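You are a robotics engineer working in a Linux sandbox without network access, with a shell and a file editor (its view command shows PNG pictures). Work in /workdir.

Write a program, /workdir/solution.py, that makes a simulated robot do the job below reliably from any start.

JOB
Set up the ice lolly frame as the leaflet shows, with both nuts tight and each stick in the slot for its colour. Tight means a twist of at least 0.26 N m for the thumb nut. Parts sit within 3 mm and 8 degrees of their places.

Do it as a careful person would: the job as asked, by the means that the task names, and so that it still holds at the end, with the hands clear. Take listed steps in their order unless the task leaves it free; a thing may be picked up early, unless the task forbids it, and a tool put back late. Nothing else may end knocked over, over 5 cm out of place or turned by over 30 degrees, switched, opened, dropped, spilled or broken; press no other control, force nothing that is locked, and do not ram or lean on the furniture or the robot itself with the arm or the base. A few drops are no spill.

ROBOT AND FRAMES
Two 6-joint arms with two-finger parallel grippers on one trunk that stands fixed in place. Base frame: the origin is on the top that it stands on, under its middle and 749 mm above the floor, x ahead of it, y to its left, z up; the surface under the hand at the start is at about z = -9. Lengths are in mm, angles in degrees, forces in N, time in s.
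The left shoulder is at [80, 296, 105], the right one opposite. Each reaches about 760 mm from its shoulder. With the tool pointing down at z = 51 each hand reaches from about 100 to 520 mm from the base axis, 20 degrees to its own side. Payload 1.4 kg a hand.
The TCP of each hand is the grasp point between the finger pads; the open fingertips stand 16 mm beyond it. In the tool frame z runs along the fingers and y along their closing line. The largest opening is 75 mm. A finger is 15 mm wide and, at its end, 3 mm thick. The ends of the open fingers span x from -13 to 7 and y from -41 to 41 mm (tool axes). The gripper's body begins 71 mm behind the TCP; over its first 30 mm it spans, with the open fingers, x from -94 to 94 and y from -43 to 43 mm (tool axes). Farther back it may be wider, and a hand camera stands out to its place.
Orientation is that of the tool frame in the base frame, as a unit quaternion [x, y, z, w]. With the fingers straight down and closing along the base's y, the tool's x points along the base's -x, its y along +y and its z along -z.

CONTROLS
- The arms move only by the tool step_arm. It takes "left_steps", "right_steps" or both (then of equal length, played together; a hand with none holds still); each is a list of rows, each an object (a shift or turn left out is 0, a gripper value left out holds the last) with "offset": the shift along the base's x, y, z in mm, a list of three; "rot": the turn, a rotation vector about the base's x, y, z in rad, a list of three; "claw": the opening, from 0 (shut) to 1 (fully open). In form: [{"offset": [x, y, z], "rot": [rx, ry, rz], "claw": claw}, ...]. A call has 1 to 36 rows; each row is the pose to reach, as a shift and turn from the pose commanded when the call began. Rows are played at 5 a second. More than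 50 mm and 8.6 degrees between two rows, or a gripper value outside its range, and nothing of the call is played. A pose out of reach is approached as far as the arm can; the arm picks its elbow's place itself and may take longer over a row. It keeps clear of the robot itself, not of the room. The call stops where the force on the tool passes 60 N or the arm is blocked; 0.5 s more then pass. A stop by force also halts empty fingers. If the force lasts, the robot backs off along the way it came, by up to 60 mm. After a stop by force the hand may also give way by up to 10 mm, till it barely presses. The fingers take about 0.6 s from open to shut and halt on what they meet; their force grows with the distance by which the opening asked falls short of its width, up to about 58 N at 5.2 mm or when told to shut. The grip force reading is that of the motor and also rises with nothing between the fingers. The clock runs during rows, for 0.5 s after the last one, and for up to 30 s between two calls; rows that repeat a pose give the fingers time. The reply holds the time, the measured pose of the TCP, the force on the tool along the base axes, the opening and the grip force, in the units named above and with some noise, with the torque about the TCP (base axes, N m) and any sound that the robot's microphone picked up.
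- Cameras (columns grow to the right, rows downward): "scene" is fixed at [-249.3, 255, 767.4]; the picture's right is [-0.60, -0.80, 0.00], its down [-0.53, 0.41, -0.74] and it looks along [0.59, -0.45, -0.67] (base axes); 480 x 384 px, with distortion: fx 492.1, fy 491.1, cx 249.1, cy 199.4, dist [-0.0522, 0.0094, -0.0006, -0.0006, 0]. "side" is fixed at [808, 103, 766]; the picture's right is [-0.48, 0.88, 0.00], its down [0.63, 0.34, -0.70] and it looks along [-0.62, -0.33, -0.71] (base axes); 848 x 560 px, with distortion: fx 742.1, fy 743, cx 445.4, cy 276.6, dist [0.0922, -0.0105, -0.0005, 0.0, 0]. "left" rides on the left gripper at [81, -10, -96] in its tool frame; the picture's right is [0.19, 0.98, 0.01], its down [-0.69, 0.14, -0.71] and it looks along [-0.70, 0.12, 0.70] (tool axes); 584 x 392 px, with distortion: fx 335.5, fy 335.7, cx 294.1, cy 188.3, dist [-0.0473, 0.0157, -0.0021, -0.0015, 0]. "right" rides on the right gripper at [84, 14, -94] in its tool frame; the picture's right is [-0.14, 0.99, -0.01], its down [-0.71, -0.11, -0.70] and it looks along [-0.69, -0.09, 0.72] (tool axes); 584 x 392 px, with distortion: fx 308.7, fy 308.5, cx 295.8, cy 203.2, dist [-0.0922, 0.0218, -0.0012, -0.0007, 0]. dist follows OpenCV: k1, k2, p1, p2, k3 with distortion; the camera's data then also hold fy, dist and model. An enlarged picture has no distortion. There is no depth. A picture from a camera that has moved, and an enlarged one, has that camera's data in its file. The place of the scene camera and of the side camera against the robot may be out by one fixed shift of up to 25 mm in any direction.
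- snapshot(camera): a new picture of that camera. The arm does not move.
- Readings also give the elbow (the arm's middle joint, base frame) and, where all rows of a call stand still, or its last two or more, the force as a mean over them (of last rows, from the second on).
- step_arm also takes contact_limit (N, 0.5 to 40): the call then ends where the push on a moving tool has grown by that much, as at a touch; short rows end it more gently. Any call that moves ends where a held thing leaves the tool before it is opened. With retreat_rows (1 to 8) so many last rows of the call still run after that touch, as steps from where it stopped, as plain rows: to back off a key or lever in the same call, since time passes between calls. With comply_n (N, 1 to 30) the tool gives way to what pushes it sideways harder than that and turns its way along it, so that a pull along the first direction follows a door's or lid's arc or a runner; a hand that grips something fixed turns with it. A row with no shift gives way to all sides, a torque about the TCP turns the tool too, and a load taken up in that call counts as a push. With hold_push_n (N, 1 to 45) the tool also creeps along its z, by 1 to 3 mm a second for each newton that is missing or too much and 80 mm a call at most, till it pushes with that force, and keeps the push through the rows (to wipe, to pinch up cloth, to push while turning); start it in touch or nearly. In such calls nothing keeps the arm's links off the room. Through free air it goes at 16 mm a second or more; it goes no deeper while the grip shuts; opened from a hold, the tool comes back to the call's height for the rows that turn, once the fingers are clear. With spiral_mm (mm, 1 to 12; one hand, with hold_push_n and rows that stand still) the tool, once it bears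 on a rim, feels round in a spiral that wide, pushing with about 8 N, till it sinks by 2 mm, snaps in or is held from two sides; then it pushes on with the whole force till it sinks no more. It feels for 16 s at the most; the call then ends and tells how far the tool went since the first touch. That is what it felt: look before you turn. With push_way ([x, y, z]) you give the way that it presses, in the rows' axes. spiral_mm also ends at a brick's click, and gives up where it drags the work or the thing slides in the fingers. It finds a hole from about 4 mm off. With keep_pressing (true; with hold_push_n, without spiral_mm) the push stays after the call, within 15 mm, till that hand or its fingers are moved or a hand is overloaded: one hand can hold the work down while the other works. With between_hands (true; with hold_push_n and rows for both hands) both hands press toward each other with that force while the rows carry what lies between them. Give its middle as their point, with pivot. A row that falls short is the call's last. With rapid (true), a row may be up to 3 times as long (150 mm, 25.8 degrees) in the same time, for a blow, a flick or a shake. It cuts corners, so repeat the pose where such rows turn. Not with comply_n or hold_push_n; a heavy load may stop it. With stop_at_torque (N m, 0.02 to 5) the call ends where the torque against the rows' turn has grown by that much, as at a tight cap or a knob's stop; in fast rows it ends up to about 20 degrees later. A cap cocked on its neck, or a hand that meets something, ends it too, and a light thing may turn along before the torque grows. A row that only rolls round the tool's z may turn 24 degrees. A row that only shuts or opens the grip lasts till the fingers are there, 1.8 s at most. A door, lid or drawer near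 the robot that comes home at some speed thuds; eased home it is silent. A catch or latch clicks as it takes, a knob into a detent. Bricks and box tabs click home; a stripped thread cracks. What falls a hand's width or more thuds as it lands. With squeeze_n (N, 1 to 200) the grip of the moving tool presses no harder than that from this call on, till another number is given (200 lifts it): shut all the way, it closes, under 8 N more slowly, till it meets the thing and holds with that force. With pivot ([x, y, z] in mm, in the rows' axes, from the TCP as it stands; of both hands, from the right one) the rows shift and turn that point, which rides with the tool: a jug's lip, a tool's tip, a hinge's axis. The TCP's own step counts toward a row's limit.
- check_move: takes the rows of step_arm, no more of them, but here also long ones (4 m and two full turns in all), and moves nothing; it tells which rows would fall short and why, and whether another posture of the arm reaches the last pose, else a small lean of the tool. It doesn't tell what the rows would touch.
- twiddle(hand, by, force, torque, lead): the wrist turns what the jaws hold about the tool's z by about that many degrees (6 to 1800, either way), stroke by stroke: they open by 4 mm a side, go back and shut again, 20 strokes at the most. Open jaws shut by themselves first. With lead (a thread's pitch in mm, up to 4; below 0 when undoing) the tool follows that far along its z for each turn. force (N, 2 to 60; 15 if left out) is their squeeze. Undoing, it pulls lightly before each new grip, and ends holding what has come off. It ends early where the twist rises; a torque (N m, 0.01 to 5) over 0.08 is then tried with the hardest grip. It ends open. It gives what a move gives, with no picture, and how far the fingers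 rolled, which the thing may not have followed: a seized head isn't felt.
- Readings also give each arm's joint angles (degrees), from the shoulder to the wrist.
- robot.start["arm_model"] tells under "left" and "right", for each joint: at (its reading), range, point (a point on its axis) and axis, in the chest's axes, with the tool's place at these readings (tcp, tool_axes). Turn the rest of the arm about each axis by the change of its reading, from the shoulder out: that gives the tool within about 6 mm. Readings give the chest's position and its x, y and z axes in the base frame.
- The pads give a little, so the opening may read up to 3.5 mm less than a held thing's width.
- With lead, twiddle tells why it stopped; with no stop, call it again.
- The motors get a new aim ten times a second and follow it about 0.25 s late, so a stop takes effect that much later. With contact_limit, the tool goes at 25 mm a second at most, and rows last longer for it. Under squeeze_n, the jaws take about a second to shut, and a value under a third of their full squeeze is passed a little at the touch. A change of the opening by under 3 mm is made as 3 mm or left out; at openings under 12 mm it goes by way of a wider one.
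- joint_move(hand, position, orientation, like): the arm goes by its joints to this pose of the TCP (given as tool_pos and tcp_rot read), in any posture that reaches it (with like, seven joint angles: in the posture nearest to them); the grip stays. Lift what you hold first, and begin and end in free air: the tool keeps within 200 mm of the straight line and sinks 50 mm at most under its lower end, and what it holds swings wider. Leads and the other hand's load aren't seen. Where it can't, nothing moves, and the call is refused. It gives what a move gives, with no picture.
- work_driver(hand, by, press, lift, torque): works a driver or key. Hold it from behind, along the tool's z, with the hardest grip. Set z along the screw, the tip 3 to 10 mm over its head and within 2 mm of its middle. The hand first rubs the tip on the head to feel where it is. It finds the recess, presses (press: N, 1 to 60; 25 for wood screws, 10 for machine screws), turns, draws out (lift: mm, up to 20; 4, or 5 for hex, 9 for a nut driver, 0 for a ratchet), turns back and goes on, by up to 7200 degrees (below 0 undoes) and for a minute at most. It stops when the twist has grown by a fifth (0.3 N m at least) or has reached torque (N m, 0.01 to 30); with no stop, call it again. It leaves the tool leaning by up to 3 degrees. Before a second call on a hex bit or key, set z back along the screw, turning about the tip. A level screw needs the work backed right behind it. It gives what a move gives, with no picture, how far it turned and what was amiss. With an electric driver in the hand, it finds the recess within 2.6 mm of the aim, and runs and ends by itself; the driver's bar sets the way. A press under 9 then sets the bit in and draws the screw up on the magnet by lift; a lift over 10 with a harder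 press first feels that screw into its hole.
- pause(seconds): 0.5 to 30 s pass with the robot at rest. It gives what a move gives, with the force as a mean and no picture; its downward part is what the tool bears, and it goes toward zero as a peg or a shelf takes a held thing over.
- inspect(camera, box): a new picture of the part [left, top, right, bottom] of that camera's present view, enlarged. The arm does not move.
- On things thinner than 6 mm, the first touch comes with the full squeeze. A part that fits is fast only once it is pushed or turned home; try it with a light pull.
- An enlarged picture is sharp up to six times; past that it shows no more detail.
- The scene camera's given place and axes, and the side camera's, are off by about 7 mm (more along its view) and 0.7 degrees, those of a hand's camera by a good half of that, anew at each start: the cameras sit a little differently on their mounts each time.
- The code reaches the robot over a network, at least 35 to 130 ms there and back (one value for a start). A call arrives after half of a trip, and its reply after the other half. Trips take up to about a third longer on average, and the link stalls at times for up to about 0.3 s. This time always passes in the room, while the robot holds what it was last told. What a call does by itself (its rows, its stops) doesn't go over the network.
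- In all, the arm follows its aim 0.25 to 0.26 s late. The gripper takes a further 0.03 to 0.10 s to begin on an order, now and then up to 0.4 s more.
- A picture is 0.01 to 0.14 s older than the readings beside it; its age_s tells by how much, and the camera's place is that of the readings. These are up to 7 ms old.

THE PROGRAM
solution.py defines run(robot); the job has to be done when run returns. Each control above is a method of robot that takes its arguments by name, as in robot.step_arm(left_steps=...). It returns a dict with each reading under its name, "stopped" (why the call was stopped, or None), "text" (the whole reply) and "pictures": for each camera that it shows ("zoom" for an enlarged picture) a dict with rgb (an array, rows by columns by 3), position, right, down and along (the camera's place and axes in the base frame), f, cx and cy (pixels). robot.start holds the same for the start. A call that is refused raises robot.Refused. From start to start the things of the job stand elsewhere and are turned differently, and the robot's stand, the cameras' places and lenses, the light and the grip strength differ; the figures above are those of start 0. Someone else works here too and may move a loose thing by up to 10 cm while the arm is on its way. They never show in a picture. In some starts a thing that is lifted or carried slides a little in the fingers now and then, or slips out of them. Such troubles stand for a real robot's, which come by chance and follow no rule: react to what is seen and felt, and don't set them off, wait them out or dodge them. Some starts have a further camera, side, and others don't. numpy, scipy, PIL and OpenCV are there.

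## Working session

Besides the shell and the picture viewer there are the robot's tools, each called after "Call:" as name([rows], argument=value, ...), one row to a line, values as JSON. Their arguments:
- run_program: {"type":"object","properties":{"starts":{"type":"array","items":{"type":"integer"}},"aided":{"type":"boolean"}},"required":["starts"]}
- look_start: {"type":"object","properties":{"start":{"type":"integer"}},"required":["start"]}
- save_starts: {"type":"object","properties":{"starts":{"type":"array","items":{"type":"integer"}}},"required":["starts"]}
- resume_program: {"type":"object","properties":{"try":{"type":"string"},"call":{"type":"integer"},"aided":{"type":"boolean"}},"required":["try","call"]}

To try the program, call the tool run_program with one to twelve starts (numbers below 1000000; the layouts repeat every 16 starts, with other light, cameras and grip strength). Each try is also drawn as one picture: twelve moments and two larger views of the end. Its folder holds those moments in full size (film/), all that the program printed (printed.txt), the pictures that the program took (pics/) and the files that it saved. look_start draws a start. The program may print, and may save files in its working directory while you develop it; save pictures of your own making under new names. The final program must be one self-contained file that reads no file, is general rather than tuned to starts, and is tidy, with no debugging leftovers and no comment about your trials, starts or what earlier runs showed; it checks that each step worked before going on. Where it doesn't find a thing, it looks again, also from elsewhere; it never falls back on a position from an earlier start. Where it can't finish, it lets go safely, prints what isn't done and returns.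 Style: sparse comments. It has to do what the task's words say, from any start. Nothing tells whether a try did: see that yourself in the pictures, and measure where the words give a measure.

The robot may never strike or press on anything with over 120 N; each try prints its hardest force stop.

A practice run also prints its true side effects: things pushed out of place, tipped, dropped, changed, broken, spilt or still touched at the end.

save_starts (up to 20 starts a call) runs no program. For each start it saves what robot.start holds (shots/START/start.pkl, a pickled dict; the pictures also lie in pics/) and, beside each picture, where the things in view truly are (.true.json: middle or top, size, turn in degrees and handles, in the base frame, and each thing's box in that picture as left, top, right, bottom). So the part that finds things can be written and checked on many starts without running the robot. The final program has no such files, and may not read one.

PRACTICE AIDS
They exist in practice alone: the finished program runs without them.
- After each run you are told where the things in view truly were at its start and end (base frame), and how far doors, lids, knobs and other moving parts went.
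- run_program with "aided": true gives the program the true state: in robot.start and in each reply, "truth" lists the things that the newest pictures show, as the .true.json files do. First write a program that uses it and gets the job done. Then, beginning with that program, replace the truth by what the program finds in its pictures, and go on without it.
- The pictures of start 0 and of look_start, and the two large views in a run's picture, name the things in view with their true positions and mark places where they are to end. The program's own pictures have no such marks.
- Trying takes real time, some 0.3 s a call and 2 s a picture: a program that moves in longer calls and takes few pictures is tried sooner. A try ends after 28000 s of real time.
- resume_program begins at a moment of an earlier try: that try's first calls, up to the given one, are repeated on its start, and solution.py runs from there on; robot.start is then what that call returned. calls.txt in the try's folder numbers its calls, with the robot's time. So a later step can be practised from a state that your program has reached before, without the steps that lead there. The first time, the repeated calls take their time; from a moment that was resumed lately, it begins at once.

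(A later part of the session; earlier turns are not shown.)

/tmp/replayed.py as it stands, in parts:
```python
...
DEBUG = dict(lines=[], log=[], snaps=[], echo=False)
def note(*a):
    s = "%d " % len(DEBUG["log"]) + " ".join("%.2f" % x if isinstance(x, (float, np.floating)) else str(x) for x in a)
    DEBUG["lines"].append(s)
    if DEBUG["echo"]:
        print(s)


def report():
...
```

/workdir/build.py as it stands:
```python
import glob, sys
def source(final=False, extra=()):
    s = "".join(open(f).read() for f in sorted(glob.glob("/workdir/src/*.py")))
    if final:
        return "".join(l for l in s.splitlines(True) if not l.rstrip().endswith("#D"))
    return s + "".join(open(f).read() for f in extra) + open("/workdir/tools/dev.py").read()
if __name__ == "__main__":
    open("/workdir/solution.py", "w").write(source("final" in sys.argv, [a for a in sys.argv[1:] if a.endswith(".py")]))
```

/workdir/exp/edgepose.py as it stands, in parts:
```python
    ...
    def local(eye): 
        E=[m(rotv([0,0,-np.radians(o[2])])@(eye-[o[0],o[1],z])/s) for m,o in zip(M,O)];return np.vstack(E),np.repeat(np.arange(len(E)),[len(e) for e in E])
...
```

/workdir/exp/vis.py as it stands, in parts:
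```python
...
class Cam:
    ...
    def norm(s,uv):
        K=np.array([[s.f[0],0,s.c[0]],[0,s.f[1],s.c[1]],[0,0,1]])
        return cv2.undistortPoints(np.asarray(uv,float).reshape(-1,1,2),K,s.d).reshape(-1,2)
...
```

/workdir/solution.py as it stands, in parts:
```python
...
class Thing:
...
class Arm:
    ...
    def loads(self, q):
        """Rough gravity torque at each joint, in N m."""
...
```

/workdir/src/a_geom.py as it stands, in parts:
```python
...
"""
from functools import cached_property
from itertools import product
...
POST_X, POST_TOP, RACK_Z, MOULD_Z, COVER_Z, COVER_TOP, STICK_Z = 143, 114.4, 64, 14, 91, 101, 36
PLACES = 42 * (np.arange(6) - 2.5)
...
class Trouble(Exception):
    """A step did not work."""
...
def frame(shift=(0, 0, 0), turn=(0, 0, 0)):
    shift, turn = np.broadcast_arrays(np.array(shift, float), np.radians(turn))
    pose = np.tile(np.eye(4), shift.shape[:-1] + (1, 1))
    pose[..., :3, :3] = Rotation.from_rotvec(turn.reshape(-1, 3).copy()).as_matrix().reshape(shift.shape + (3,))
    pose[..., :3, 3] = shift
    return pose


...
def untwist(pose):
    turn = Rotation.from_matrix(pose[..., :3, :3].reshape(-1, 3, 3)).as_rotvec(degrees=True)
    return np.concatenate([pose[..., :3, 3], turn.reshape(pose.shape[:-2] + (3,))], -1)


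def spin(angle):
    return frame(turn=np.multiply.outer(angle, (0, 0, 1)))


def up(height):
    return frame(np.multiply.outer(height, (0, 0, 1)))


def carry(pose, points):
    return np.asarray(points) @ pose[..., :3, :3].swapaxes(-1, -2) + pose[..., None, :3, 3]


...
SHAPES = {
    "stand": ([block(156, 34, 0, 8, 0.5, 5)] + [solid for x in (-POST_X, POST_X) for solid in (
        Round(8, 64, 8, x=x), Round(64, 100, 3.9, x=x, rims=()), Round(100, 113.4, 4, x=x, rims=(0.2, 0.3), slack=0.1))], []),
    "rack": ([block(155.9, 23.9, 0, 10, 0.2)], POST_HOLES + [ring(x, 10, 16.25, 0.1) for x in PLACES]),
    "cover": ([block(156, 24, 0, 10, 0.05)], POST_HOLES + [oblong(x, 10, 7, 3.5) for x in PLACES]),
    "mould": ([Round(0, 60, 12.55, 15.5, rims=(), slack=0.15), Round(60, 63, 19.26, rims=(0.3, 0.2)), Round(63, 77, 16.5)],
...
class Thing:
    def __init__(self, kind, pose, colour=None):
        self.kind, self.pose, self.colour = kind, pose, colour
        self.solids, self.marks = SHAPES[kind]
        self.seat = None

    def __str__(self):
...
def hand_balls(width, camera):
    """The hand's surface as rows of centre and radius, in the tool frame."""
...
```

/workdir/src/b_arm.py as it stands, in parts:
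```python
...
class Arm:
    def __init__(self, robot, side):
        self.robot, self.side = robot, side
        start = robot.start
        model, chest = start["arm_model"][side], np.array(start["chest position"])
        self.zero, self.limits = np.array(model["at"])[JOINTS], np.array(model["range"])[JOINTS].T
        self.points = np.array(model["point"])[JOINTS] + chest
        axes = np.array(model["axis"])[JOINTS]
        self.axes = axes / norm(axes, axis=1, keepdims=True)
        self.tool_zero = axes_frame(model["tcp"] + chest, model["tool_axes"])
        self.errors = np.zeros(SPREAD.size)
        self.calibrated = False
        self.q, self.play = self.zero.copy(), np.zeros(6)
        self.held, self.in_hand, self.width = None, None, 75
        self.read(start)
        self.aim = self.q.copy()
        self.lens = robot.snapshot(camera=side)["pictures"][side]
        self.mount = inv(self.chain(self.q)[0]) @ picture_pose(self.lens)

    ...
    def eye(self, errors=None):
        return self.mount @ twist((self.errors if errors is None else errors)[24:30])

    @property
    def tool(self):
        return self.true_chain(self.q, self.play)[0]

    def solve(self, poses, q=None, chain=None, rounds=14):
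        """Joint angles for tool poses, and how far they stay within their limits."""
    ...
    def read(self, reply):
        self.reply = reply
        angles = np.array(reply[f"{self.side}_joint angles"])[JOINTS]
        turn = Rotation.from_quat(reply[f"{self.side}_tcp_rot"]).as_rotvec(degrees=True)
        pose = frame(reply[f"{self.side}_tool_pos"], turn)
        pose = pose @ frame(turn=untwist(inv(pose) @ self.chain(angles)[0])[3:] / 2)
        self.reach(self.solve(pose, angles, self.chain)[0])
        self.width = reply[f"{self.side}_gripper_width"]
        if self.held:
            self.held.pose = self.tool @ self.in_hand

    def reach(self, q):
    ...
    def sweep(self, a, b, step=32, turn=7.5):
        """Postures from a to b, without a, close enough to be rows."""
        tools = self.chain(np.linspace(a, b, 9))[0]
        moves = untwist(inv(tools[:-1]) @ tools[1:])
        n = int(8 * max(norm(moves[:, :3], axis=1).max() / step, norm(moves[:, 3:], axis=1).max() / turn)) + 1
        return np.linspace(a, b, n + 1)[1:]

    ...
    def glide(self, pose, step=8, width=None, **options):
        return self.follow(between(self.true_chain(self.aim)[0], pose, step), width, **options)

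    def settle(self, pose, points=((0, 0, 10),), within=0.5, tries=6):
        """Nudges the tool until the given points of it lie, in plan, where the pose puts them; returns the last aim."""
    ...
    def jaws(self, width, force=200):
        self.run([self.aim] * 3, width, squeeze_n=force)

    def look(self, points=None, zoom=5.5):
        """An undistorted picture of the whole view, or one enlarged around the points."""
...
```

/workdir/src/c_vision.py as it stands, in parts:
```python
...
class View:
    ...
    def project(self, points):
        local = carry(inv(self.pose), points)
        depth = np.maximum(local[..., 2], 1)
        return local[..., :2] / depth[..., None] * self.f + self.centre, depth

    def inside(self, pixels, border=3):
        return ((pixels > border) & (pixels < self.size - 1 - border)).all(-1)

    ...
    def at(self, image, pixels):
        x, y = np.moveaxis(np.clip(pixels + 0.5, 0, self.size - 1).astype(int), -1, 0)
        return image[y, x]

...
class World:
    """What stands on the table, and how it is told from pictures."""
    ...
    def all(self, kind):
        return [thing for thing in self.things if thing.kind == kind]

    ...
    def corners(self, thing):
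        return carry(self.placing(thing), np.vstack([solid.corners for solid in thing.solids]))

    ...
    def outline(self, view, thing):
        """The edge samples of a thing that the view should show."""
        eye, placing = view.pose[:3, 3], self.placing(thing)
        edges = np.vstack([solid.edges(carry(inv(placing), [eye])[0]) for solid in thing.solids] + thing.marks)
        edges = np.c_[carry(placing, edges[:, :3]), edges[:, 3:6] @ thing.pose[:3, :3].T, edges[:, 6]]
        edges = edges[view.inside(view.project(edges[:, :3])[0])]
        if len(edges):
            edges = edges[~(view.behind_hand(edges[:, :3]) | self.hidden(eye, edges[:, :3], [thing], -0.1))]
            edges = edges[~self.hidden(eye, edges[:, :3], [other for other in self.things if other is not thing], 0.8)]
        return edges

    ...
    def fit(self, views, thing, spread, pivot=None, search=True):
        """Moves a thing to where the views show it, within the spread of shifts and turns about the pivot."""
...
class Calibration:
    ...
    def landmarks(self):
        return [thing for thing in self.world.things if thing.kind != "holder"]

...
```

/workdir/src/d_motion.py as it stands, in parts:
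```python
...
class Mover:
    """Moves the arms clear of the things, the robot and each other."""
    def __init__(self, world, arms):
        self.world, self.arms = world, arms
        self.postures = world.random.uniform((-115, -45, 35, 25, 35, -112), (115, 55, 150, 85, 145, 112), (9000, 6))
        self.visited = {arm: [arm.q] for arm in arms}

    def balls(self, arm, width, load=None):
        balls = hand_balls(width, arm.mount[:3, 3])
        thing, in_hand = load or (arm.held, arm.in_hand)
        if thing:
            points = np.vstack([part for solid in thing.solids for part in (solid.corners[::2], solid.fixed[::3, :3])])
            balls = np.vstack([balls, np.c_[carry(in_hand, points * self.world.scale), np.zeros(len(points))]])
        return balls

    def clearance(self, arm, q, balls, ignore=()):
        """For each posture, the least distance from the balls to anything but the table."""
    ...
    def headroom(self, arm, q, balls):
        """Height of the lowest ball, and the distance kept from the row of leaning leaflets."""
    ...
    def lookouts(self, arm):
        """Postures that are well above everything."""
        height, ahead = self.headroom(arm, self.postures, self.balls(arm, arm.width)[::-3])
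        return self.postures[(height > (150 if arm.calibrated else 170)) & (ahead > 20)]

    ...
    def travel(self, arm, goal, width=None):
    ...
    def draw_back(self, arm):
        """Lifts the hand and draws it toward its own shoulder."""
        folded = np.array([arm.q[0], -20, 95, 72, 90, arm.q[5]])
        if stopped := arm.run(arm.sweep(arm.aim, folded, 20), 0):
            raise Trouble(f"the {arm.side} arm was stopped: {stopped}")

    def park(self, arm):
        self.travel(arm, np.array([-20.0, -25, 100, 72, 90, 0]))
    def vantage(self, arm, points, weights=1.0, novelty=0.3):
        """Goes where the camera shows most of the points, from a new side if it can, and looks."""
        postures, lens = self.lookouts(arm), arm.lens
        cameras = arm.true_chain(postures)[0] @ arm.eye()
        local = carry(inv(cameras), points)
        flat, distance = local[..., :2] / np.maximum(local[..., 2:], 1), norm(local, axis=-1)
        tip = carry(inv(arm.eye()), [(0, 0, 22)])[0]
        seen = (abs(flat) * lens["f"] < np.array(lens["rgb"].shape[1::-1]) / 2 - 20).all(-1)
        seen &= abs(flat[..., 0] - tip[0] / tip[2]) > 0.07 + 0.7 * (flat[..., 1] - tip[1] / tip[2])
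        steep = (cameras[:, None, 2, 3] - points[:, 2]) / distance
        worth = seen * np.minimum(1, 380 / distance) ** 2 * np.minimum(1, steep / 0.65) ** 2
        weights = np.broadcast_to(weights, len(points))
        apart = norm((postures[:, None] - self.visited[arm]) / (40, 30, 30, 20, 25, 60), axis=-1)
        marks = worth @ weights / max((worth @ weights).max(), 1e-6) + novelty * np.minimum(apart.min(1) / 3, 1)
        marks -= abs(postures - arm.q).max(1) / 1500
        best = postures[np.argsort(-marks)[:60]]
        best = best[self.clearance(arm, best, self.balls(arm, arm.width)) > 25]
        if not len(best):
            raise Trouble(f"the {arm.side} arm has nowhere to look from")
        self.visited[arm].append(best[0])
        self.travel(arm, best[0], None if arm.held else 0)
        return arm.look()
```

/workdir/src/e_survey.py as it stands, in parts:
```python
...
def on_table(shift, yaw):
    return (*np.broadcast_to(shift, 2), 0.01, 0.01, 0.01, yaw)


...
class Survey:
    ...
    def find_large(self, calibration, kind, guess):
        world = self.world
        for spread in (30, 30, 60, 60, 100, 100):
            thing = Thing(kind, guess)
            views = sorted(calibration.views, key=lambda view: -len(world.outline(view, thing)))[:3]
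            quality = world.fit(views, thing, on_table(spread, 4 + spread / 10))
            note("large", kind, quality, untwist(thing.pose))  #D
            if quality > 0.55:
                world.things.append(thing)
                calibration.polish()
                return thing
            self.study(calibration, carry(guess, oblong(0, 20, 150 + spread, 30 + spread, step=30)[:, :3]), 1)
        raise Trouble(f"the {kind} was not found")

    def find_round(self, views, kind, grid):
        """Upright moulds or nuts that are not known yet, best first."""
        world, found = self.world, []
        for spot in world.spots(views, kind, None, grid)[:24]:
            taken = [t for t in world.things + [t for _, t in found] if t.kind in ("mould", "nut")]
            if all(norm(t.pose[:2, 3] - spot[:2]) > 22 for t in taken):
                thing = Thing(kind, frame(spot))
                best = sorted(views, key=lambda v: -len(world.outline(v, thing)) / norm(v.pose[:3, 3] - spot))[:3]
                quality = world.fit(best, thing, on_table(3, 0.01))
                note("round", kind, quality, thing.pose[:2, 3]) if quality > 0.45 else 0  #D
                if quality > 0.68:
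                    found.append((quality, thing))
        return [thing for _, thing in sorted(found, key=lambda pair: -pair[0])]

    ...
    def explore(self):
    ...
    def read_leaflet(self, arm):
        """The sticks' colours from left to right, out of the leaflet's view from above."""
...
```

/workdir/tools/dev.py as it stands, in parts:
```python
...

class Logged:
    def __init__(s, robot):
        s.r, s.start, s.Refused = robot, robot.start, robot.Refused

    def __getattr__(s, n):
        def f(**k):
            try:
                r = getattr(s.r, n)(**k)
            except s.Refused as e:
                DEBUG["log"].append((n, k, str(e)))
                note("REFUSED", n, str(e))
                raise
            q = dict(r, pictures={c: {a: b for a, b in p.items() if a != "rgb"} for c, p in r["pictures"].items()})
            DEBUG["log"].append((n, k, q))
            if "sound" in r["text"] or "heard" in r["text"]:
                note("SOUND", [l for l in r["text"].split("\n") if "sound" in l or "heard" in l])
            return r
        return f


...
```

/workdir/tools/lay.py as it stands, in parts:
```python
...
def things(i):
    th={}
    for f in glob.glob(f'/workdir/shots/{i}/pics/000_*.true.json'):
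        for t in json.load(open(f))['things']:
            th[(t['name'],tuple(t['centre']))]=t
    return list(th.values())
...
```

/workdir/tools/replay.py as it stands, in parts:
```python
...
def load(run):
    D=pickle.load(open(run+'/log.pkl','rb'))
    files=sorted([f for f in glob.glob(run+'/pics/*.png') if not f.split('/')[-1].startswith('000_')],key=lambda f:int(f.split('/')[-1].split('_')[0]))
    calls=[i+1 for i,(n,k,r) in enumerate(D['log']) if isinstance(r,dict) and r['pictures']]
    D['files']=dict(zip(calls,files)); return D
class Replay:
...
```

View /tmp/a.png

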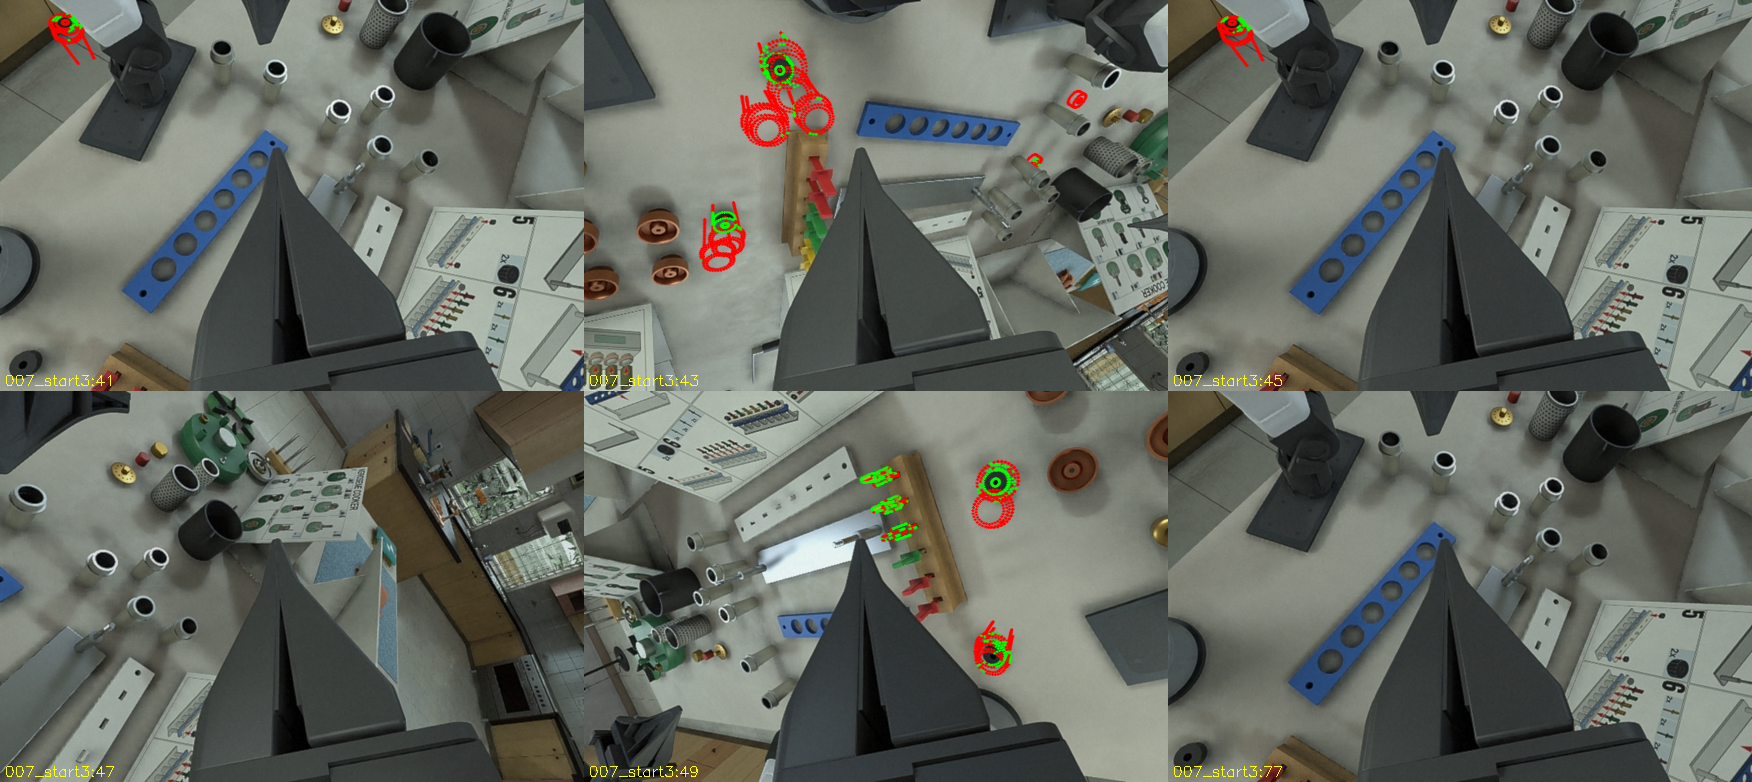

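```bash
cd /workdir && python3 - <<'E'
import re
def sub(f,a,b,n=1):
    s=open(f).read(); assert a in s,(f,a); open(f,'w').write(s.replace(a,b) if n==0 else s.replace(a,b,n))
sub('src/a_geom.py','''    def __init__(self, kind, pose, colour=None):
        self.kind, self.pose, self.colour = kind, pose, colour
        self.solids, self.marks = SHAPES[kind]
        self.seat = None
''','''    """A part; its seat is its pose on its base, which is a hand, the stand, or None for the table."""

    def __init__(self, kind, pose, colour=None):
        self.kind, self.colour, self.base, self.seat = kind, colour, None, pose
        self.solids, self.marks = SHAPES[kind]

    @property
    def pose(self):
        return self.base.pose @ self.seat if self.base else self.seat

    @pose.setter
    def pose(self, pose):
        self.seat = inv(self.base.pose) @ pose if self.base else pose

    def rest_on(self, base):
        self.base, self.pose = base, self.pose
''')
sub('src/b_arm.py','self.held, self.in_hand, self.width = None, None, 75','self.held = None')
sub('src/b_arm.py','''        if self.held:
            self.held.pose = self.tool @ self.in_hand
''','')
sub('src/b_arm.py','    def tool(self):','    def pose(self):')
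s=open('src/b_arm.py').read(); s=re.sub(r'self\.tool\b','self.pose',s); open('src/b_arm.py','w').write(s)
sub('src/c_vision.py','''        """The edge samples of a thing that the view should show."""
        eye,''','''        """The edge samples that the view should show of a thing and of what rests on it."""
        return np.vstack([self.own_outline(view, t) for t in [thing] + [t for t in self.things if t.base is thing]])

    def own_outline(self, view, thing):
        eye,''')
sub('src/c_vision.py','if thing.kind != "holder"]','if thing.kind != "holder" and not thing.base]')
sub('src/d_motion.py','''    def balls(self, arm, width, load=None):
        balls = hand_balls(width, arm.mount[:3, 3])
        thing, in_hand = load or (arm.held, arm.in_hand)
        if thing:
            points = np.vstack([part for solid in thing.solids for part in (solid.corners[::2], solid.fixed[::3, :3])])
            balls = np.vstack([balls, np.c_[carry(in_hand, points * self.world.scale), np.zeros(len(points))]])''','''    def balls(self, arm, width):
        balls = hand_balls(width, arm.mount[:3, 3])
        if thing := arm.held:
            points = np.vstack([part for solid in thing.solids for part in (solid.corners[::2], solid.fixed[::3, :3])])
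            balls = np.vstack([balls, np.c_[carry(thing.seat, points * self.world.scale), np.zeros(len(points))]])''')
sub('src/d_motion.py','''        postures, lens = self.lookouts(arm), arm.lens
''','''        postures, blank = self.lookouts(arm), self.blanks[arm]
''')
sub('src/d_motion.py','''        flat, distance = local[..., :2] / np.maximum(local[..., 2:], 1), norm(local, axis=-1)
        tip = carry(inv(arm.eye()), [(0, 0, 22)])[0]
        seen = (abs(flat) * lens["f"] < np.array(lens["rgb"].shape[1::-1]) / 2 - 20).all(-1)
        seen &= abs(flat[..., 0] - tip[0] / tip[2]) > 0.07 + 0.7 * (flat[..., 1] - tip[1] / tip[2])
''','''        pixels, distance = blank.project(carry(blank.pose, local))[0], norm(local, axis=-1)
        seen = blank.inside(pixels, 12) & blank.at(blank.clear, pixels)
''')
sub('src/d_motion.py','''        marks -= abs(postures - arm.q).max(1) / 1500
''','''        marks -= abs(postures - arm.q).max(1) / 1500 + (apart.min(1) < 0.3)
''')
sub('src/d_motion.py','''        self.visited = {arm: [arm.q] for arm in arms}
''','''        self.visited, self.blanks = {arm: [arm.q] for arm in arms}, {}
''')
sub('src/d_motion.py','''        if stopped := arm.run(arm.sweep(arm.aim, folded, 20), 0):
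            raise Trouble(f"the {arm.side} arm was stopped: {stopped}")
''','''        if stopped := arm.run(arm.sweep(arm.aim, folded, 20), 0):
            raise Trouble(f"the {arm.side} arm was stopped: {stopped}")
        self.blanks[arm] = arm.look()
''')
sub('src/e_survey.py','if quality > 0.68:','if quality > 0.55:')
E
cat > src/f_job.py <<'E'


# ---------------------------------------------------------------- handling

DOWN = frame(turn=(0, 180, 0))
ANY_WAY, TWO_WAYS = np.arange(0, 360, 10), np.array([0, 180])
# width between the pads, lowest level and gap above it for the fingertips, pad point on the part's axis,
# squeeze, spare opening, turns that leave the part the same, tilts of the hand
Grip = namedtuple("Grip", "width level gap pad force spare turns tilts")
GRIPS = {
    "rack": Grip(48, 0, 1.3, 11, 200, 14, TWO_WAYS, (0,)),
    "cover": Grip(48, 0, 1.3, 11, 200, 14, TWO_WAYS, (0,)),
    "mould": Grip(33, 63, 1.3, 10, 30, 13, ANY_WAY, (0, 10, 20, 30, 40, -10, -20, -30)),
    "nut": Grip(27, 0, 3, 10, 30, 13, ANY_WAY, (0,)),
    "stick": Grip(14.6, 68, 4, 3, 25, 12, TWO_WAYS, (0, 10, 20, 30, 40, -10, -20, -30)),
}


class Handler:
    def __init__(self, world, mover, survey):
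        self.world, self.mover, self.survey = world, mover, survey

    def grasp(self, kind, tilt):
        """The tool's pose in the part's frame."""
        grip = GRIPS[kind]
        tool = DOWN @ frame(turn=(0, -tilt, 0)) @ up(-grip.pad)
        return up(grip.level * self.world.scale + grip.gap - carry(tool, [(-6, 0, 16), (7, 0, 16)])[:, 2].min()) @ tool

    def opening(self, kind):
        return GRIPS[kind].width * self.world.scale + GRIPS[kind].spare

    def rate(self, arm, tools, rise, thing):
        """How well the arm can come down to each tool pose from that far above; under 0 it cannot."""
        q, room = arm.solve(up(np.array([0, 0.25, 1]) * rise)[:, None] @ tools)
        room, marks = room.min(0), np.full(len(tools), -1.0)
        balls = hand_balls(self.opening(thing.kind), arm.mount[:3, 3])
        if (able := room > 0.5).any():
            q = q[:, able].reshape(-1, 6)
            gap = np.minimum(self.mover.clearance(arm, q, balls, [thing]), self.mover.headroom(arm, q, balls)[1])
            gap = gap.reshape(3, -1).min(0)
            marks[able] = np.where(gap > 0.5, (1 - np.exp(-room[able] / 5)) * (1 - np.exp(-gap.clip(0) / 6)), -1)
        return marks

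    def plan(self, arm, thing, target, rise):
        """The best grasp for taking a thing to its target, with its merit."""
        grip, options = GRIPS[thing.kind], []
        for tilt in grip.tilts:
            grasps = spin(grip.turns) @ self.grasp(thing.kind, tilt)
            picks, places = self.rate(arm, thing.pose @ grasps, 50, thing), self.rate(arm, target @ grasps, rise, thing)
            merit = picks.max() * places.max() * (1 - abs(tilt) / 150) if min(picks.max(), places.max()) > 0 else 0
            options.append((merit, grasps[picks.argmax()]))
            note("   plan", arm.side, thing, tilt, picks.max(), places.max())  #D
        return max(options, key=lambda option: option[0])

    def go(self, arm, tool, width=None):
        q, room = arm.solve(tool)
        if room < 0:
            raise Trouble(f"the {arm.side} arm does not reach")
        self.mover.travel(arm, q, width)

    def check_hold(self, arm, views=None):
        """Measures how the held thing lies in the hand."""
        thing, grip = arm.held, GRIPS[arm.held.kind]
        before = thing.seat  #D
        if abs(arm.width + 1.5 - grip.width * self.world.scale) > 4:
            raise Trouble(f"the {thing} is not in the hand")
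        views = views or [arm.look(self.world.corners(thing))]
        quality = self.world.fit(views, thing, (2, 0.6, 2, 0.7, 3, 0.7), arm.pose @ up(grip.pad))
        note("   hold", thing, arm.width, quality, untwist(up(-grip.pad) @ thing.seat @ inv(before) @ up(grip.pad)), thing.sd)  #D

    def pick(self, arm, thing, target, rise):
        world, grip = self.world, GRIPS[thing.kind]
        merit, grasp = self.plan(arm, thing, target, rise)
        if merit <= 0:
            raise Trouble(f"the {thing} cannot be reached")
        self.go(arm, up(50) @ thing.pose @ grasp, self.opening(thing.kind))
        before = thing.pose
        spread = (2.5, 2.5, 0.3, 2, 2, 6) if thing.kind == "stick" else on_table(2.5, 1 if len(grip.turns) == 2 else 0.01)
        quality = world.fit([arm.look(world.corners(thing))], thing, spread)
        note("pick", thing, arm.side, quality, untwist(inv(before) @ thing.pose))  #D
        truth(thing)  #D
        tool = thing.pose @ grasp
        arm.glide(up(3) @ tool)
        arm.settle(up(3) @ tool, within=0.7)
        arm.settle(tool)
        arm.jaws(0, grip.force)
        note("   shut", arm.width, untwist(inv(tool) @ arm.pose), feel(arm))  #D
        arm.held = thing
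        thing.rest_on(arm)
        arm.glide(up(50) @ tool, 6)
        self.check_hold(arm)

    def place(self, arm, seat, entry, marks):
        """Lowers the held thing into its seat on the stand, which it enters that far above it."""
        world, thing = self.world, arm.held
        stand, grip = world.all("stand")[0], GRIPS[thing.kind]
        seats = seat @ spin(grip.turns)
        seat = seats[self.rate(arm, stand.pose @ seats @ inv(thing.seat), entry + 12, thing).argmax()]
        aside = frame((0, -55 * (thing.kind in ("rack", "cover")), 0))
        self.go(arm, stand.pose @ aside @ seat @ up(entry + 12) @ inv(thing.seat))
        before = stand.pose
        near = carry(stand.pose @ seat, [(x, y, entry + z) for x in (-30, 30) for y in (-30, 30) for z in (-20, 30)])
        views = [arm.look(), arm.look(near)]
        self.check_hold(arm, views)
        quality = world.fit(views, stand, (2, 2, 0.3, 0.1, 0.1, 0.7))
        note("place", thing, quality, untwist(inv(before) @ stand.pose), stand.sd)  #D

        def tool(height):
            return stand.pose @ seat @ up(height) @ inv(thing.seat)

        arm.glide(tool(entry + 12), 12)
        arm.glide(tool(entry + 4))
        self.check_hold(arm)
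        aim = arm.settle(tool(entry + 4), carry(thing.seat, marks), 0.3)
        truth(thing)  #D
        arm.glide(up(-11) @ aim, 2)
        note("   entered", untwist(inv(stand.pose @ seat @ up(entry - 7)) @ thing.pose), feel(arm))  #D
        self.check_hold(arm)
        if thing.kind == "nut":
            return
        arm.glide(tool(-0.5), 5)
        note("   down", untwist(inv(stand.pose @ seat) @ thing.pose), feel(arm))  #D
        arm.jaws(self.opening(thing.kind))
        arm.held = None
        thing.rest_on(stand)
        arm.glide(up(40) @ arm.pose)
        thing.seat = seat
        quality = world.fit([arm.look(world.corners(thing))], thing, (1, 1, 0.5, 0.5, 0.5, 2))
        note("   seated", quality, untwist(inv(seat) @ thing.seat))  #D
        thing.seat = seat
        truth(thing)  #D


def run(robot):
    world, arms = World(), [Arm(robot, side) for side in ("left", "right")]
    mover = Mover(world, arms)
    survey = Survey(world, mover)
    handler = Handler(world, mover, survey)
    DEBUG.update(world=world, arms=arms, mover=mover)  #D
    if not restore():
        for arm in arms:
            mover.draw_back(arm)
        arm = survey.explore()
        report()
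        survey.read_leaflet(arm)
    arm = next(a for a in arms if a.calibrated)
    s = world.scale
    holes = [(-POST_X * s, 0, 0), (POST_X * s, 0, 0)]
    steps = [("rack", (0, 0, RACK_Z), POST_TOP - RACK_Z, holes)]
    steps += [("mould", (x, 0, MOULD_Z), 60, [(0, 0, 0)]) for x in PLACES[::-1]]
    steps += [("cover", (0, 0, COVER_Z), POST_TOP - COVER_Z, holes)]
    for kind, place, entry, marks in steps[sum(bool(t.base) for t in world.things):]:
        checkpoint()  #D
        stand, seat = world.all("stand")[0], frame(np.multiply(place, s))
        thing = min((t for t in world.all(kind) if not t.base), key=lambda t: norm(t.pose[:2, 3] - arm.points[0, :2]))
        handler.pick(arm, thing, stand.pose @ seat, entry * s + 12)
        handler.place(arm, seat, entry * s, marks)
    checkpoint()  #D
E
sed -i 's/^from functools import cached_property/from collections import namedtuple\nfrom functools import cached_property/' src/a_geom.py
python3 - <<'E'
import pickle,sys
sys.path.append('/workdir/tools')
D=pickle.load(open('/workdir/runs/007_start3/log.pkl','rb'))
for i in (47,48):
    n,k,r=D['log'][i]; print(n,list(r.keys())); print(str(r.get('truth'))[:900]); print(r['text'][:900])
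E
head -5 runs/007_start3/calls.txt
```

```text
step_arm ['stopped', 'text', 't', 'left_tool_pos', 'left_tcp_rot', 'left_ft_force', 'left_ft_torque', 'left_gripper_width', 'left_grasp_force', 'left_joint angles', 'left_elbow', 'right_tool_pos', 'right_tcp_rot', 'right_ft_force', 'right_ft_torque', 'right_gripper_width', 'right_grasp_force', 'right_joint angles', 'right_elbow', "right joints allow a turn about the tool's z of", 'chest position', 'chest axes', 'truth', 'pictures']
[{'name': 'mould stand', 'centre': [353.0, 108.0, 48.0], 'size': [297.0, 65.0, 109.0], 'yaw': -106.0, 'tilt': 0, 'foot_top_z': [-7.0, 102.0]}, {'name': 'mould rack', 'centre': [227.0, 152.0, -2.0], 'size': [297.0, 46.0, 10.0], 'yaw': -110.0, 'tilt': 0, 'foot_top_z': [-7.0, 3.0]}, {'name': 'slotted cover', 'centre': [446.0, 101.0, -2.0], 'size': [297.0, 46.0, 10.0], 'yaw': -102.0, 'tilt': 0, 'foot_top_z': [-7.0, 3.0]}, {'name': 'lolly mould', 'centre': [246.0, 366.0, 30.0], 'size': [37.0, 35.0, 73.0], 'yaw': -114.0, 'tilt': 0, 'foot_top_z': [-7.0, 66.0]}, {'name': 'red stick', 'centre': [194.0, -61.0, 46.0], 'size': [25.0, 13.0, 95.0], 'yaw': -104.0, 'tilt': 0, 'foot_top_z': [-1.0, 94.0]}, {'name': 'lolly mould', 'centre': [163.0, 368.0, 30.0], 'size': [37.0, 35.0, 73.0], 'yaw': -127.0, 'tilt': 0, 'foot_top_z': [-7.0, 66.0]}, {'name': 'green stick', 'centre': [257.0, -77.0, 46.0], 'size':
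t: 95.5
left_tool_pos: [243.3, 254.3, 237.7]
left_tcp_rot: [-0.426, 0.791, -0.429, 0.086]
left_ft_force: [-0.4, 0.4, -0.7]
left_ft_torque: [0.0, -0.03, -0.01]
left_gripper_width: 0.0
left_grasp_force: 44.1
left_joint angles: [-34.8, -26.5, 0.0, 116.0, 84.4, 38.3, 24.9]
left_elbow: [-20.1, 244.1, 341.1]
right_tool_pos: [252.2, -178.9, 298.9]
right_tcp_rot: [0.9, -0.233, 0.293, -0.222]
right_ft_force: [1.3, 0.1, 2.5]
right_ft_torque: [0.03, 0.02, 0.08]
right_gripper_width: 0.0
right_grasp_force: 44.6
right_joint angles: [61.4, -36.1, 0.0, 105.3, 74.6, 115.4, -98.0]
right_elbow: [-4.8, -419.2, 318.0]
right joints allow a turn about the tool's z of: [240.0, -10.0]
chest position: [-0.0, -0.1, 105.0]
chest axes: [[1.0, 0.0, 0.0], [0.0, 1.0, 0.0], [0.0, 0.0, 1.0]]
inspect ['stopped', 'text', '0.95 times; it has an f, cx and cy of its own', 'truth', 'pictures']
[{'name': 'mould stand', 'centre': [353.0, 108.0, 48.0], 'size': [297.0, 65.0, 109.0], 'yaw': -106.0, 'tilt': 0, 'foot_top_z': [-7.0, 102.0]}, {'name': 'mould rack', 'centre': [227.0, 152.0, -2.0], 'size': [297.0, 46.0, 10.0], 'yaw': -110.0, 'tilt': 0, 'foot_top_z': [-7.0, 3.0]}, {'name': 'slotted cover', 'centre': [446.0, 101.0, -2.0], 'size': [297.0, 46.0, 10.0], 'yaw': -102.0, 'tilt': 0, 'foot_top_z': [-7.0, 3.0]}, {'name': 'lolly mould', 'centre': [246.0, 366.0, 30.0], 'size': [37.0, 35.0, 73.0], 'yaw': -114.0, 'tilt': 0, 'foot_top_z': [-7.0, 66.0]}, {'name': 'red stick', 'centre': [194.0, -61.0, 46.0], 'size': [25.0, 13.0, 95.0], 'yaw': -104.0, 'tilt': 0, 'foot_top_z': [-1.0, 94.0]}, {'name': 'lolly mould', 'centre': [163.0, 368.0, 30.0], 'size': [37.0, 35.0, 73.0], 'yaw': -127.0, 'tilt': 0, 'foot_top_z': [-7.0, 66.0]}, {'name': 'green stick', 'centre': [257.0, -77.0, 46.0], 'size':
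0.95 times; it has an f, cx and cy of its own
1 0.1 s snapshot
2 0.1 s snapshot
3 2.5 s step_arm
4 5.0 s step_arm
5 8.2 s step_arm
```

```bash
cd /workdir && python3 - <<'E'
s=open('tools/dev.py').read()
s=s.replace('''class Logged:''','''def feel(arm):
    r = arm.reply
    return np.r_[r.get(f"{arm.side}_mean force", r[f"{arm.side}_ft_force"]), r[f"{arm.side}_ft_torque"]]


def truth(thing):
    r = DEBUG["log"][-1][2]
    c = [t for t in r.get("truth", []) if t["name"].endswith(thing.kind)]
    st = [t for t in r.get("truth", []) if t["name"].endswith("stand")]
    if c:
        mid = DEBUG["world"].corners(thing)
        mid = (mid.min(0) + mid.max(0)) / 2
        t = min(c, key=lambda t: norm(t["centre"] - mid))
        note("      TRUE", t["name"], t["centre"], t["yaw"], "tilt", t["tilt"], "off", (t["centre"] - mid).round(1), "stand", [(t["centre"], t["yaw"]) for t in st])


def checkpoint():
    w, arms = DEBUG["world"], DEBUG["arms"]
    bases = [None] + arms + w.things
    state = dict(scale=w.scale, things=[(t.kind, t.colour, t.seat, bases.index(t.base)) for t in w.things],
                 arms=[{k: getattr(a, k) for k in ("errors", "calibrated", "aim", "play", "q", "mount", "width")} for a in arms],
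                 start=dict(next(r for n, k, r in DEBUG["log"][::-1] if n == "step_arm"), arm_model=DEBUG["start"]["arm_model"]),
                 extra={k: v for k, v in vars(w).items() if k in ("clutter", "order")})
    if not DEBUG["echo"]:
        pickle.dump(state, open("state_%d.pkl" % len(DEBUG["log"]), "wb"))
    note("CHECKPOINT")


STATE = None  # STATE


def restore():
    if STATE is None:
        return False
    w, arms = DEBUG["world"], DEBUG["arms"]
    w.scale = STATE["scale"]
    vars(w).update(STATE["extra"])
    w.things = [Thing(k, seat, c) for k, c, seat, _ in STATE["things"]]
    bases = [None] + arms + w.things
    for t, (*_, b) in zip(w.things, STATE["things"]):
        t.base = bases[b]
        if t.base in arms:
            t.base.held = t
    for a, d in zip(arms, STATE["arms"]):
        vars(a).update(d)
        a.width = 0
        DEBUG["mover"].blanks[a] = a.look()
        a.width = d["width"]
    return True


class Logged:''')
s=s.replace('''robot, robot.start, robot.Refused
''','''robot, STATE["start"] if STATE else robot.start, robot.Refused
        DEBUG["start"] = s.start
''')
open('tools/dev.py','w').write(s)
open('build.py','w').write('''import glob, sys, base64
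def source(final=False, extra=(), state=None):
    s = "".join(open(f).read() for f in sorted(glob.glob("/workdir/src/*.py")))
    if final:
        return "".join(l for l in s.splitlines(True) if not l.rstrip().endswith("#D"))
    dev = open("/workdir/tools/dev.py").read()
    if state:
        dev = dev.replace("STATE = None  # STATE", "import base64\\nSTATE = pickle.loads(base64.b64decode(%r))" % base64.b64encode(open(state, "rb").read()))
    return s + "".join(open(f).read() for f in extra) + dev
if __name__ == "__main__":
    st = [a for a in sys.argv[1:] if a.endswith(".pkl")]
    open("/workdir/solution.py", "w").write(source("final" in sys.argv, [a for a in sys.argv[1:] if a.endswith(".py")], st[0] if st else None))
''')
E
python3 build.py && export OMP_NUM_THREADS=1 && cat > /tmp/t2.py <<'E'
import sys; sys.path.append('/workdir/tools'); sys.path.append('/workdir')
from replay import *
import build, time
G={'__name__':'sol'}; exec(compile(build.source(),'/workdir/solution.py','exec'),G); G['DEBUG']['echo']=True
globals().update({k:v for k,v in G.items() if k!='__name__'})
robot=Replay('runs/007_start0')
world, arms = World(), [Arm(robot, side) for side in ("left", "right")]
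mover=Mover(world,arms); h=Handler(world,mover,None)
st=Thing('stand',frame((356,-200,0),(0,0,-90))); world.things=[st,Thing('leaflet',frame((506,-200,0),(0,0,-90)))]
m=Thing('mould',frame((460,58,0))); world.things.append(m)
t=time.time(); print(h.plan(arms[1],m,st.pose@frame((-105,0,14)),72)); print(time.time()-t)
m=Thing('stick',frame((300,-420,6),(0,0,90))); world.things.append(m)
print(h.plan(arms[1],m,st.pose@frame((-105,0,36)),77))
m=Thing('rack',frame((230,-200,0),(0,0,90))); world.things.append(m)
print(h.plan(arms[1],m,st.pose@frame((0,0,64)),62))
E
python3 /tmp/t2.py
```

```text
0    plan right mould 0 -1.00 0.11
0    plan right mould 10 -1.00 0.58
0    plan right mould 20 -1.00 0.89
0    plan right mould 30 0.83 0.97
0    plan right mould 40 0.95 0.98
0    plan right mould -10 -1.00 0.68
0    plan right mould -20 -1.00 0.86
0    plan right mould -30 0.65 0.93
(np.float64(0.6868038155532049), array([[-0.  , -1.  ,  0.  , -0.  ],
       [-0.77,  0.  ,  0.64, -6.43],
       [-0.64,  0.  , -0.77, 81.06],
       [ 0.  ,  0.  ,  0.  ,  1.  ]]))
0.19911623001098633
0    plan right stick 0 0.80 -1.00
0    plan right stick 10 0.90 -1.00
0    plan right stick 20 0.94 0.31
0    plan right stick 30 0.96 0.82
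0    plan right stick 40 0.97 0.95
0    plan right stick -10 0.86 -1.00
0    plan right stick -20 0.84 0.75
0    plan right stick -30 0.79 0.86
(np.float64(0.6714358297774585), array([[ 0.77, -0.  , -0.64,  1.93],
       [-0.  , -1.  ,  0.  , -0.  ],
       [-0.64,  0.  , -0.77, 88.76],
       [ 0.  ,  0.  ,  0.  ,  1.  ]]))
0    plan right rack 0 0.99 0.80
(np.float64(0.7848502764187623), array([[-1. ,  0. ,  0. , -0. ],
       [ 0. ,  1. ,  0. ,  0. ],
       [-0. ,  0. , -1. , 17.3],
       [ 0. ,  0. ,  0. ,  1. ]]))
```

```bash
cd /workdir && export OMP_NUM_THREADS=1 && cat >> /tmp/t2.py <<'E'
print(arms[1].limits)
for tilt in (30,-30):
    print(arms[1].solve(st.pose@frame((-105,0,36+77))@spin(np.array([0,180]))@h.grasp('stick',tilt)))
E
python3 /tmp/t2.py | tail -7
```

```text
       [ 0. ,  0. ,  0. ,  1. ]]))
[[-148.  -88.    2.  -88.    2. -118.]
 [ 173.  118.  175.   88.  178.  118.]]
(array([[ 40.35,  47.54,  18.48, 134.48, 112.4 , 134.44],
       [ 28.15,  12.24,  73.81,  78.72,  63.84, -58.3 ]]), array([-46.48,   9.28]))
(array([[ 15.51,   5.5 ,  91.62,  74.11,  61.19, 107.76],
       [ 47.91,  51.53,  26.03, 125.62, 109.59, -38.05]]), array([ 10.24, -99.  ]))
```

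Call:
run_program(starts=[0,1], aided=true)

```text
start 0: the program crashed; ended at 139 s after 62 calls; force stops 2, the hardest at 73 N; side effects: lolly rack is still touched; picture: runs/008_start0/film.png
truly, at the start (base frame, mm): mould stand middle [349.0, -218.0, 46.0], turned -89.0 degrees; mould rack middle [203.0, -227.0, -4.0], turned -84.0 degrees; slotted cover middle [434.0, -215.0, -4.0], turned -90.0 degrees; lolly mould middle [214.0, -19.0, 28.0], turned -81.0 degrees; green stick middle [303.0, -448.0, 45.0], turned -87.0 degrees; lolly mould middle [349.0, 108.0, 28.0], turned -114.0 degrees; yellow stick middle [368.0, -445.0, 45.0], turned -87.0 degrees; lolly mould middle [285.0, -28.0, 28.0], turned -116.0 degrees; red stick middle [237.0, -452.0, 45.0], turned -87.0 degrees; lolly mould middle [205.0, 52.0, 28.0], turned -73.0 degrees; red stick middle [270.0, -450.0, 45.0], turned -87.0 degrees; lolly mould middle [444.0, -14.0, 28.0], turned -90.0 degrees; yellow stick middle [401.0, -443.0, 45.0], turned -87.0 degrees; lolly mould middle [394.0, 45.0, 28.0], turned -108.0 degrees; green stick middle [335.0, -446.0, 45.0], turned -87.0 degrees; thumb nut middle [378.0, -523.0, -1.0], turned -75.0 degrees
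truly, at the end (base frame, mm): mould stand middle [349.0, -218.0, 46.0], turned -89.0 degrees; mould rack middle [161.0, -148.0, -4.0], turned -84.0 degrees; slotted cover middle [434.0, -215.0, -4.0], turned -90.0 degrees; lolly mould middle [214.0, -19.0, 28.0], turned -81.0 degrees; green stick middle [303.0, -448.0, 45.0], turned -87.0 degrees; lolly mould middle [349.0, 108.0, 28.0], turned -114.0 degrees; yellow stick middle [368.0, -445.0, 45.0], turned -87.0 degrees; lolly mould middle [285.0, -28.0, 28.0], turned -116.0 degrees; red stick middle [237.0, -452.0, 45.0], turned -87.0 degrees; lolly mould middle [205.0, 52.0, 28.0], turned -73.0 degrees; red stick middle [270.0, -450.0, 45.0], turned -87.0 degrees; lolly mould middle [444.0, -14.0, 28.0], turned -90.0 degrees; yellow stick middle [401.0, -443.0, 45.0], turned -87.0 degrees; lolly mould middle [394.0, 45.0, 28.0], turned -108.0 degrees; green stick middle [335.0, -446.0, 45.0], turned -87.0 degrees; thumb nut middle [378.0, -523.0, -1.0], turned -75.0 degrees
Traceback (most recent call last):
  File "solution.py", line 1285, in run
    _run(Logged(robot))
    ~~~~^^^^^^^^^^^^^^^
  File "solution.py", line 1165, in run
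    handler.pick(arm, thing, stand.pose @ seat, entry * s + 12)
    ~~~~~~~~~~~~^^^^^^^^^^^^^^^^^^^^^^^^^^^^^^^^^^^^^^^^^^^^^^^
  File "solution.py", line 1094, in pick
    arm.settle(tool)
    ~~~~~~~~~~^^^^^^
  File "solution.py", line 360, in settle
    self.follow(aim[None])
    ~~~~~~~~~~~^^^^^^^^^^^
  File "solution.py", line 347, in follow
    return self.run(np.clip(path, *self.limits), width, **options)
           ~~~~~~~~^^^^^^^^^^^^^^^^^^^^^^^^^^^^^^^^^^^^^^^^^^^^^^^
  File "solution.py", line 324, in run
    reply = self.robot.step_arm(**{f"{self.side}_steps": rows}, **options)
  File "solution.py", line 1250, in f
    r = getattr(s.r, n)(**k)
Refused: row 1 steps farther than a row can; nothing moved

start 1: the program crashed; ended at 328 s after 194 calls; force stops 0; side effects: none; picture: runs/008_start1/film.png
truly, at the start (base frame, mm): mould stand middle [336.0, -172.0, 51.0], turned -87.0 degrees; mould rack middle [199.0, -177.0, 0.0], turned -99.0 degrees; slotted cover middle [438.0, -169.0, 0.0], turned -88.0 degrees; lolly mould middle [181.0, 10.0, 33.0], turned -83.0 degrees; red stick middle [253.0, -411.0, 50.0], turned -85.0 degrees; lolly mould middle [100.0, 53.0, 33.0], turned -74.0 degrees; green stick middle [319.0, -406.0, 50.0], turned -85.0 degrees; lolly mould middle [264.0, 21.0, 33.0], turned -97.0 degrees; yellow stick middle [384.0, -400.0, 50.0], turned -85.0 degrees; lolly mould middle [180.0, 79.0, 33.0], turned -94.0 degrees; yellow stick middle [417.0, -398.0, 50.0], turned -85.0 degrees; lolly mould middle [341.0, 31.0, 33.0], turned -77.0 degrees; green stick middle [351.0, -403.0, 50.0], turned -85.0 degrees; lolly mould middle [423.0, 36.0, 33.0], turned -58.0 degrees; red stick middle [286.0,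 -409.0, 50.0], turned -85.0 degrees; thumb nut middle [108.0, -467.0, 3.0], turned -92.0 degrees
truly, at the end (base frame, mm): mould stand middle [343.0, -170.0, 51.0], turned -90.0 degrees; mould rack middle [314.0, -81.0, 9.0], turned 98.0 degrees; slotted cover middle [438.0, -169.0, 0.0], turned -88.0 degrees; lolly mould middle [342.0, -272.0, 41.0], turned -115.0 degrees; red stick middle [253.0, -411.0, 50.0], turned -85.0 degrees; lolly mould middle [339.0, -236.0, 51.0], turned -148.0 degrees; green stick middle [319.0, -406.0, 50.0], turned -85.0 degrees; lolly mould middle [342.0, -197.0, 51.0], turned -144.0 degrees; yellow stick middle [384.0, -400.0, 50.0], turned -85.0 degrees; lolly mould middle [410.0, -150.0, 20.0], turned -86.0 degrees; yellow stick middle [417.0, -398.0, 50.0], turned -85.0 degrees; lolly mould middle [403.0, 85.0, 11.0], turned -55.0 degrees; green stick middle [351.0, -403.0, 50.0], turned -85.0 degrees; lolly mould middle [423.0, 36.0, 33.0], turned -58.0 degrees; red stick middle [286.0, -409.0, 50.0], turned -85.0 degrees; thumb nut middle [108.0, -467.0, 3.0], turned -92.0 degrees
Traceback (most recent call last):
  File "solution.py", line 1285, in run
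    _run(Logged(robot))
    ~~~~^^^^^^^^^^^^^^^
  File "solution.py", line 1165, in run
    handler.pick(arm, thing, stand.pose @ seat, entry * s + 12)
    ~~~~~~~~~~~~^^^^^^^^^^^^^^^^^^^^^^^^^^^^^^^^^^^^^^^^^^^^^^^
  File "solution.py", line 1100, in pick
    self.check_hold(arm)
    ~~~~~~~~~~~~~~~^^^^^
  File "solution.py", line 1075, in check_hold
    raise Trouble(f"the {thing} is not in the hand")
<run_path>.Trouble: the mould is not in the hand
```

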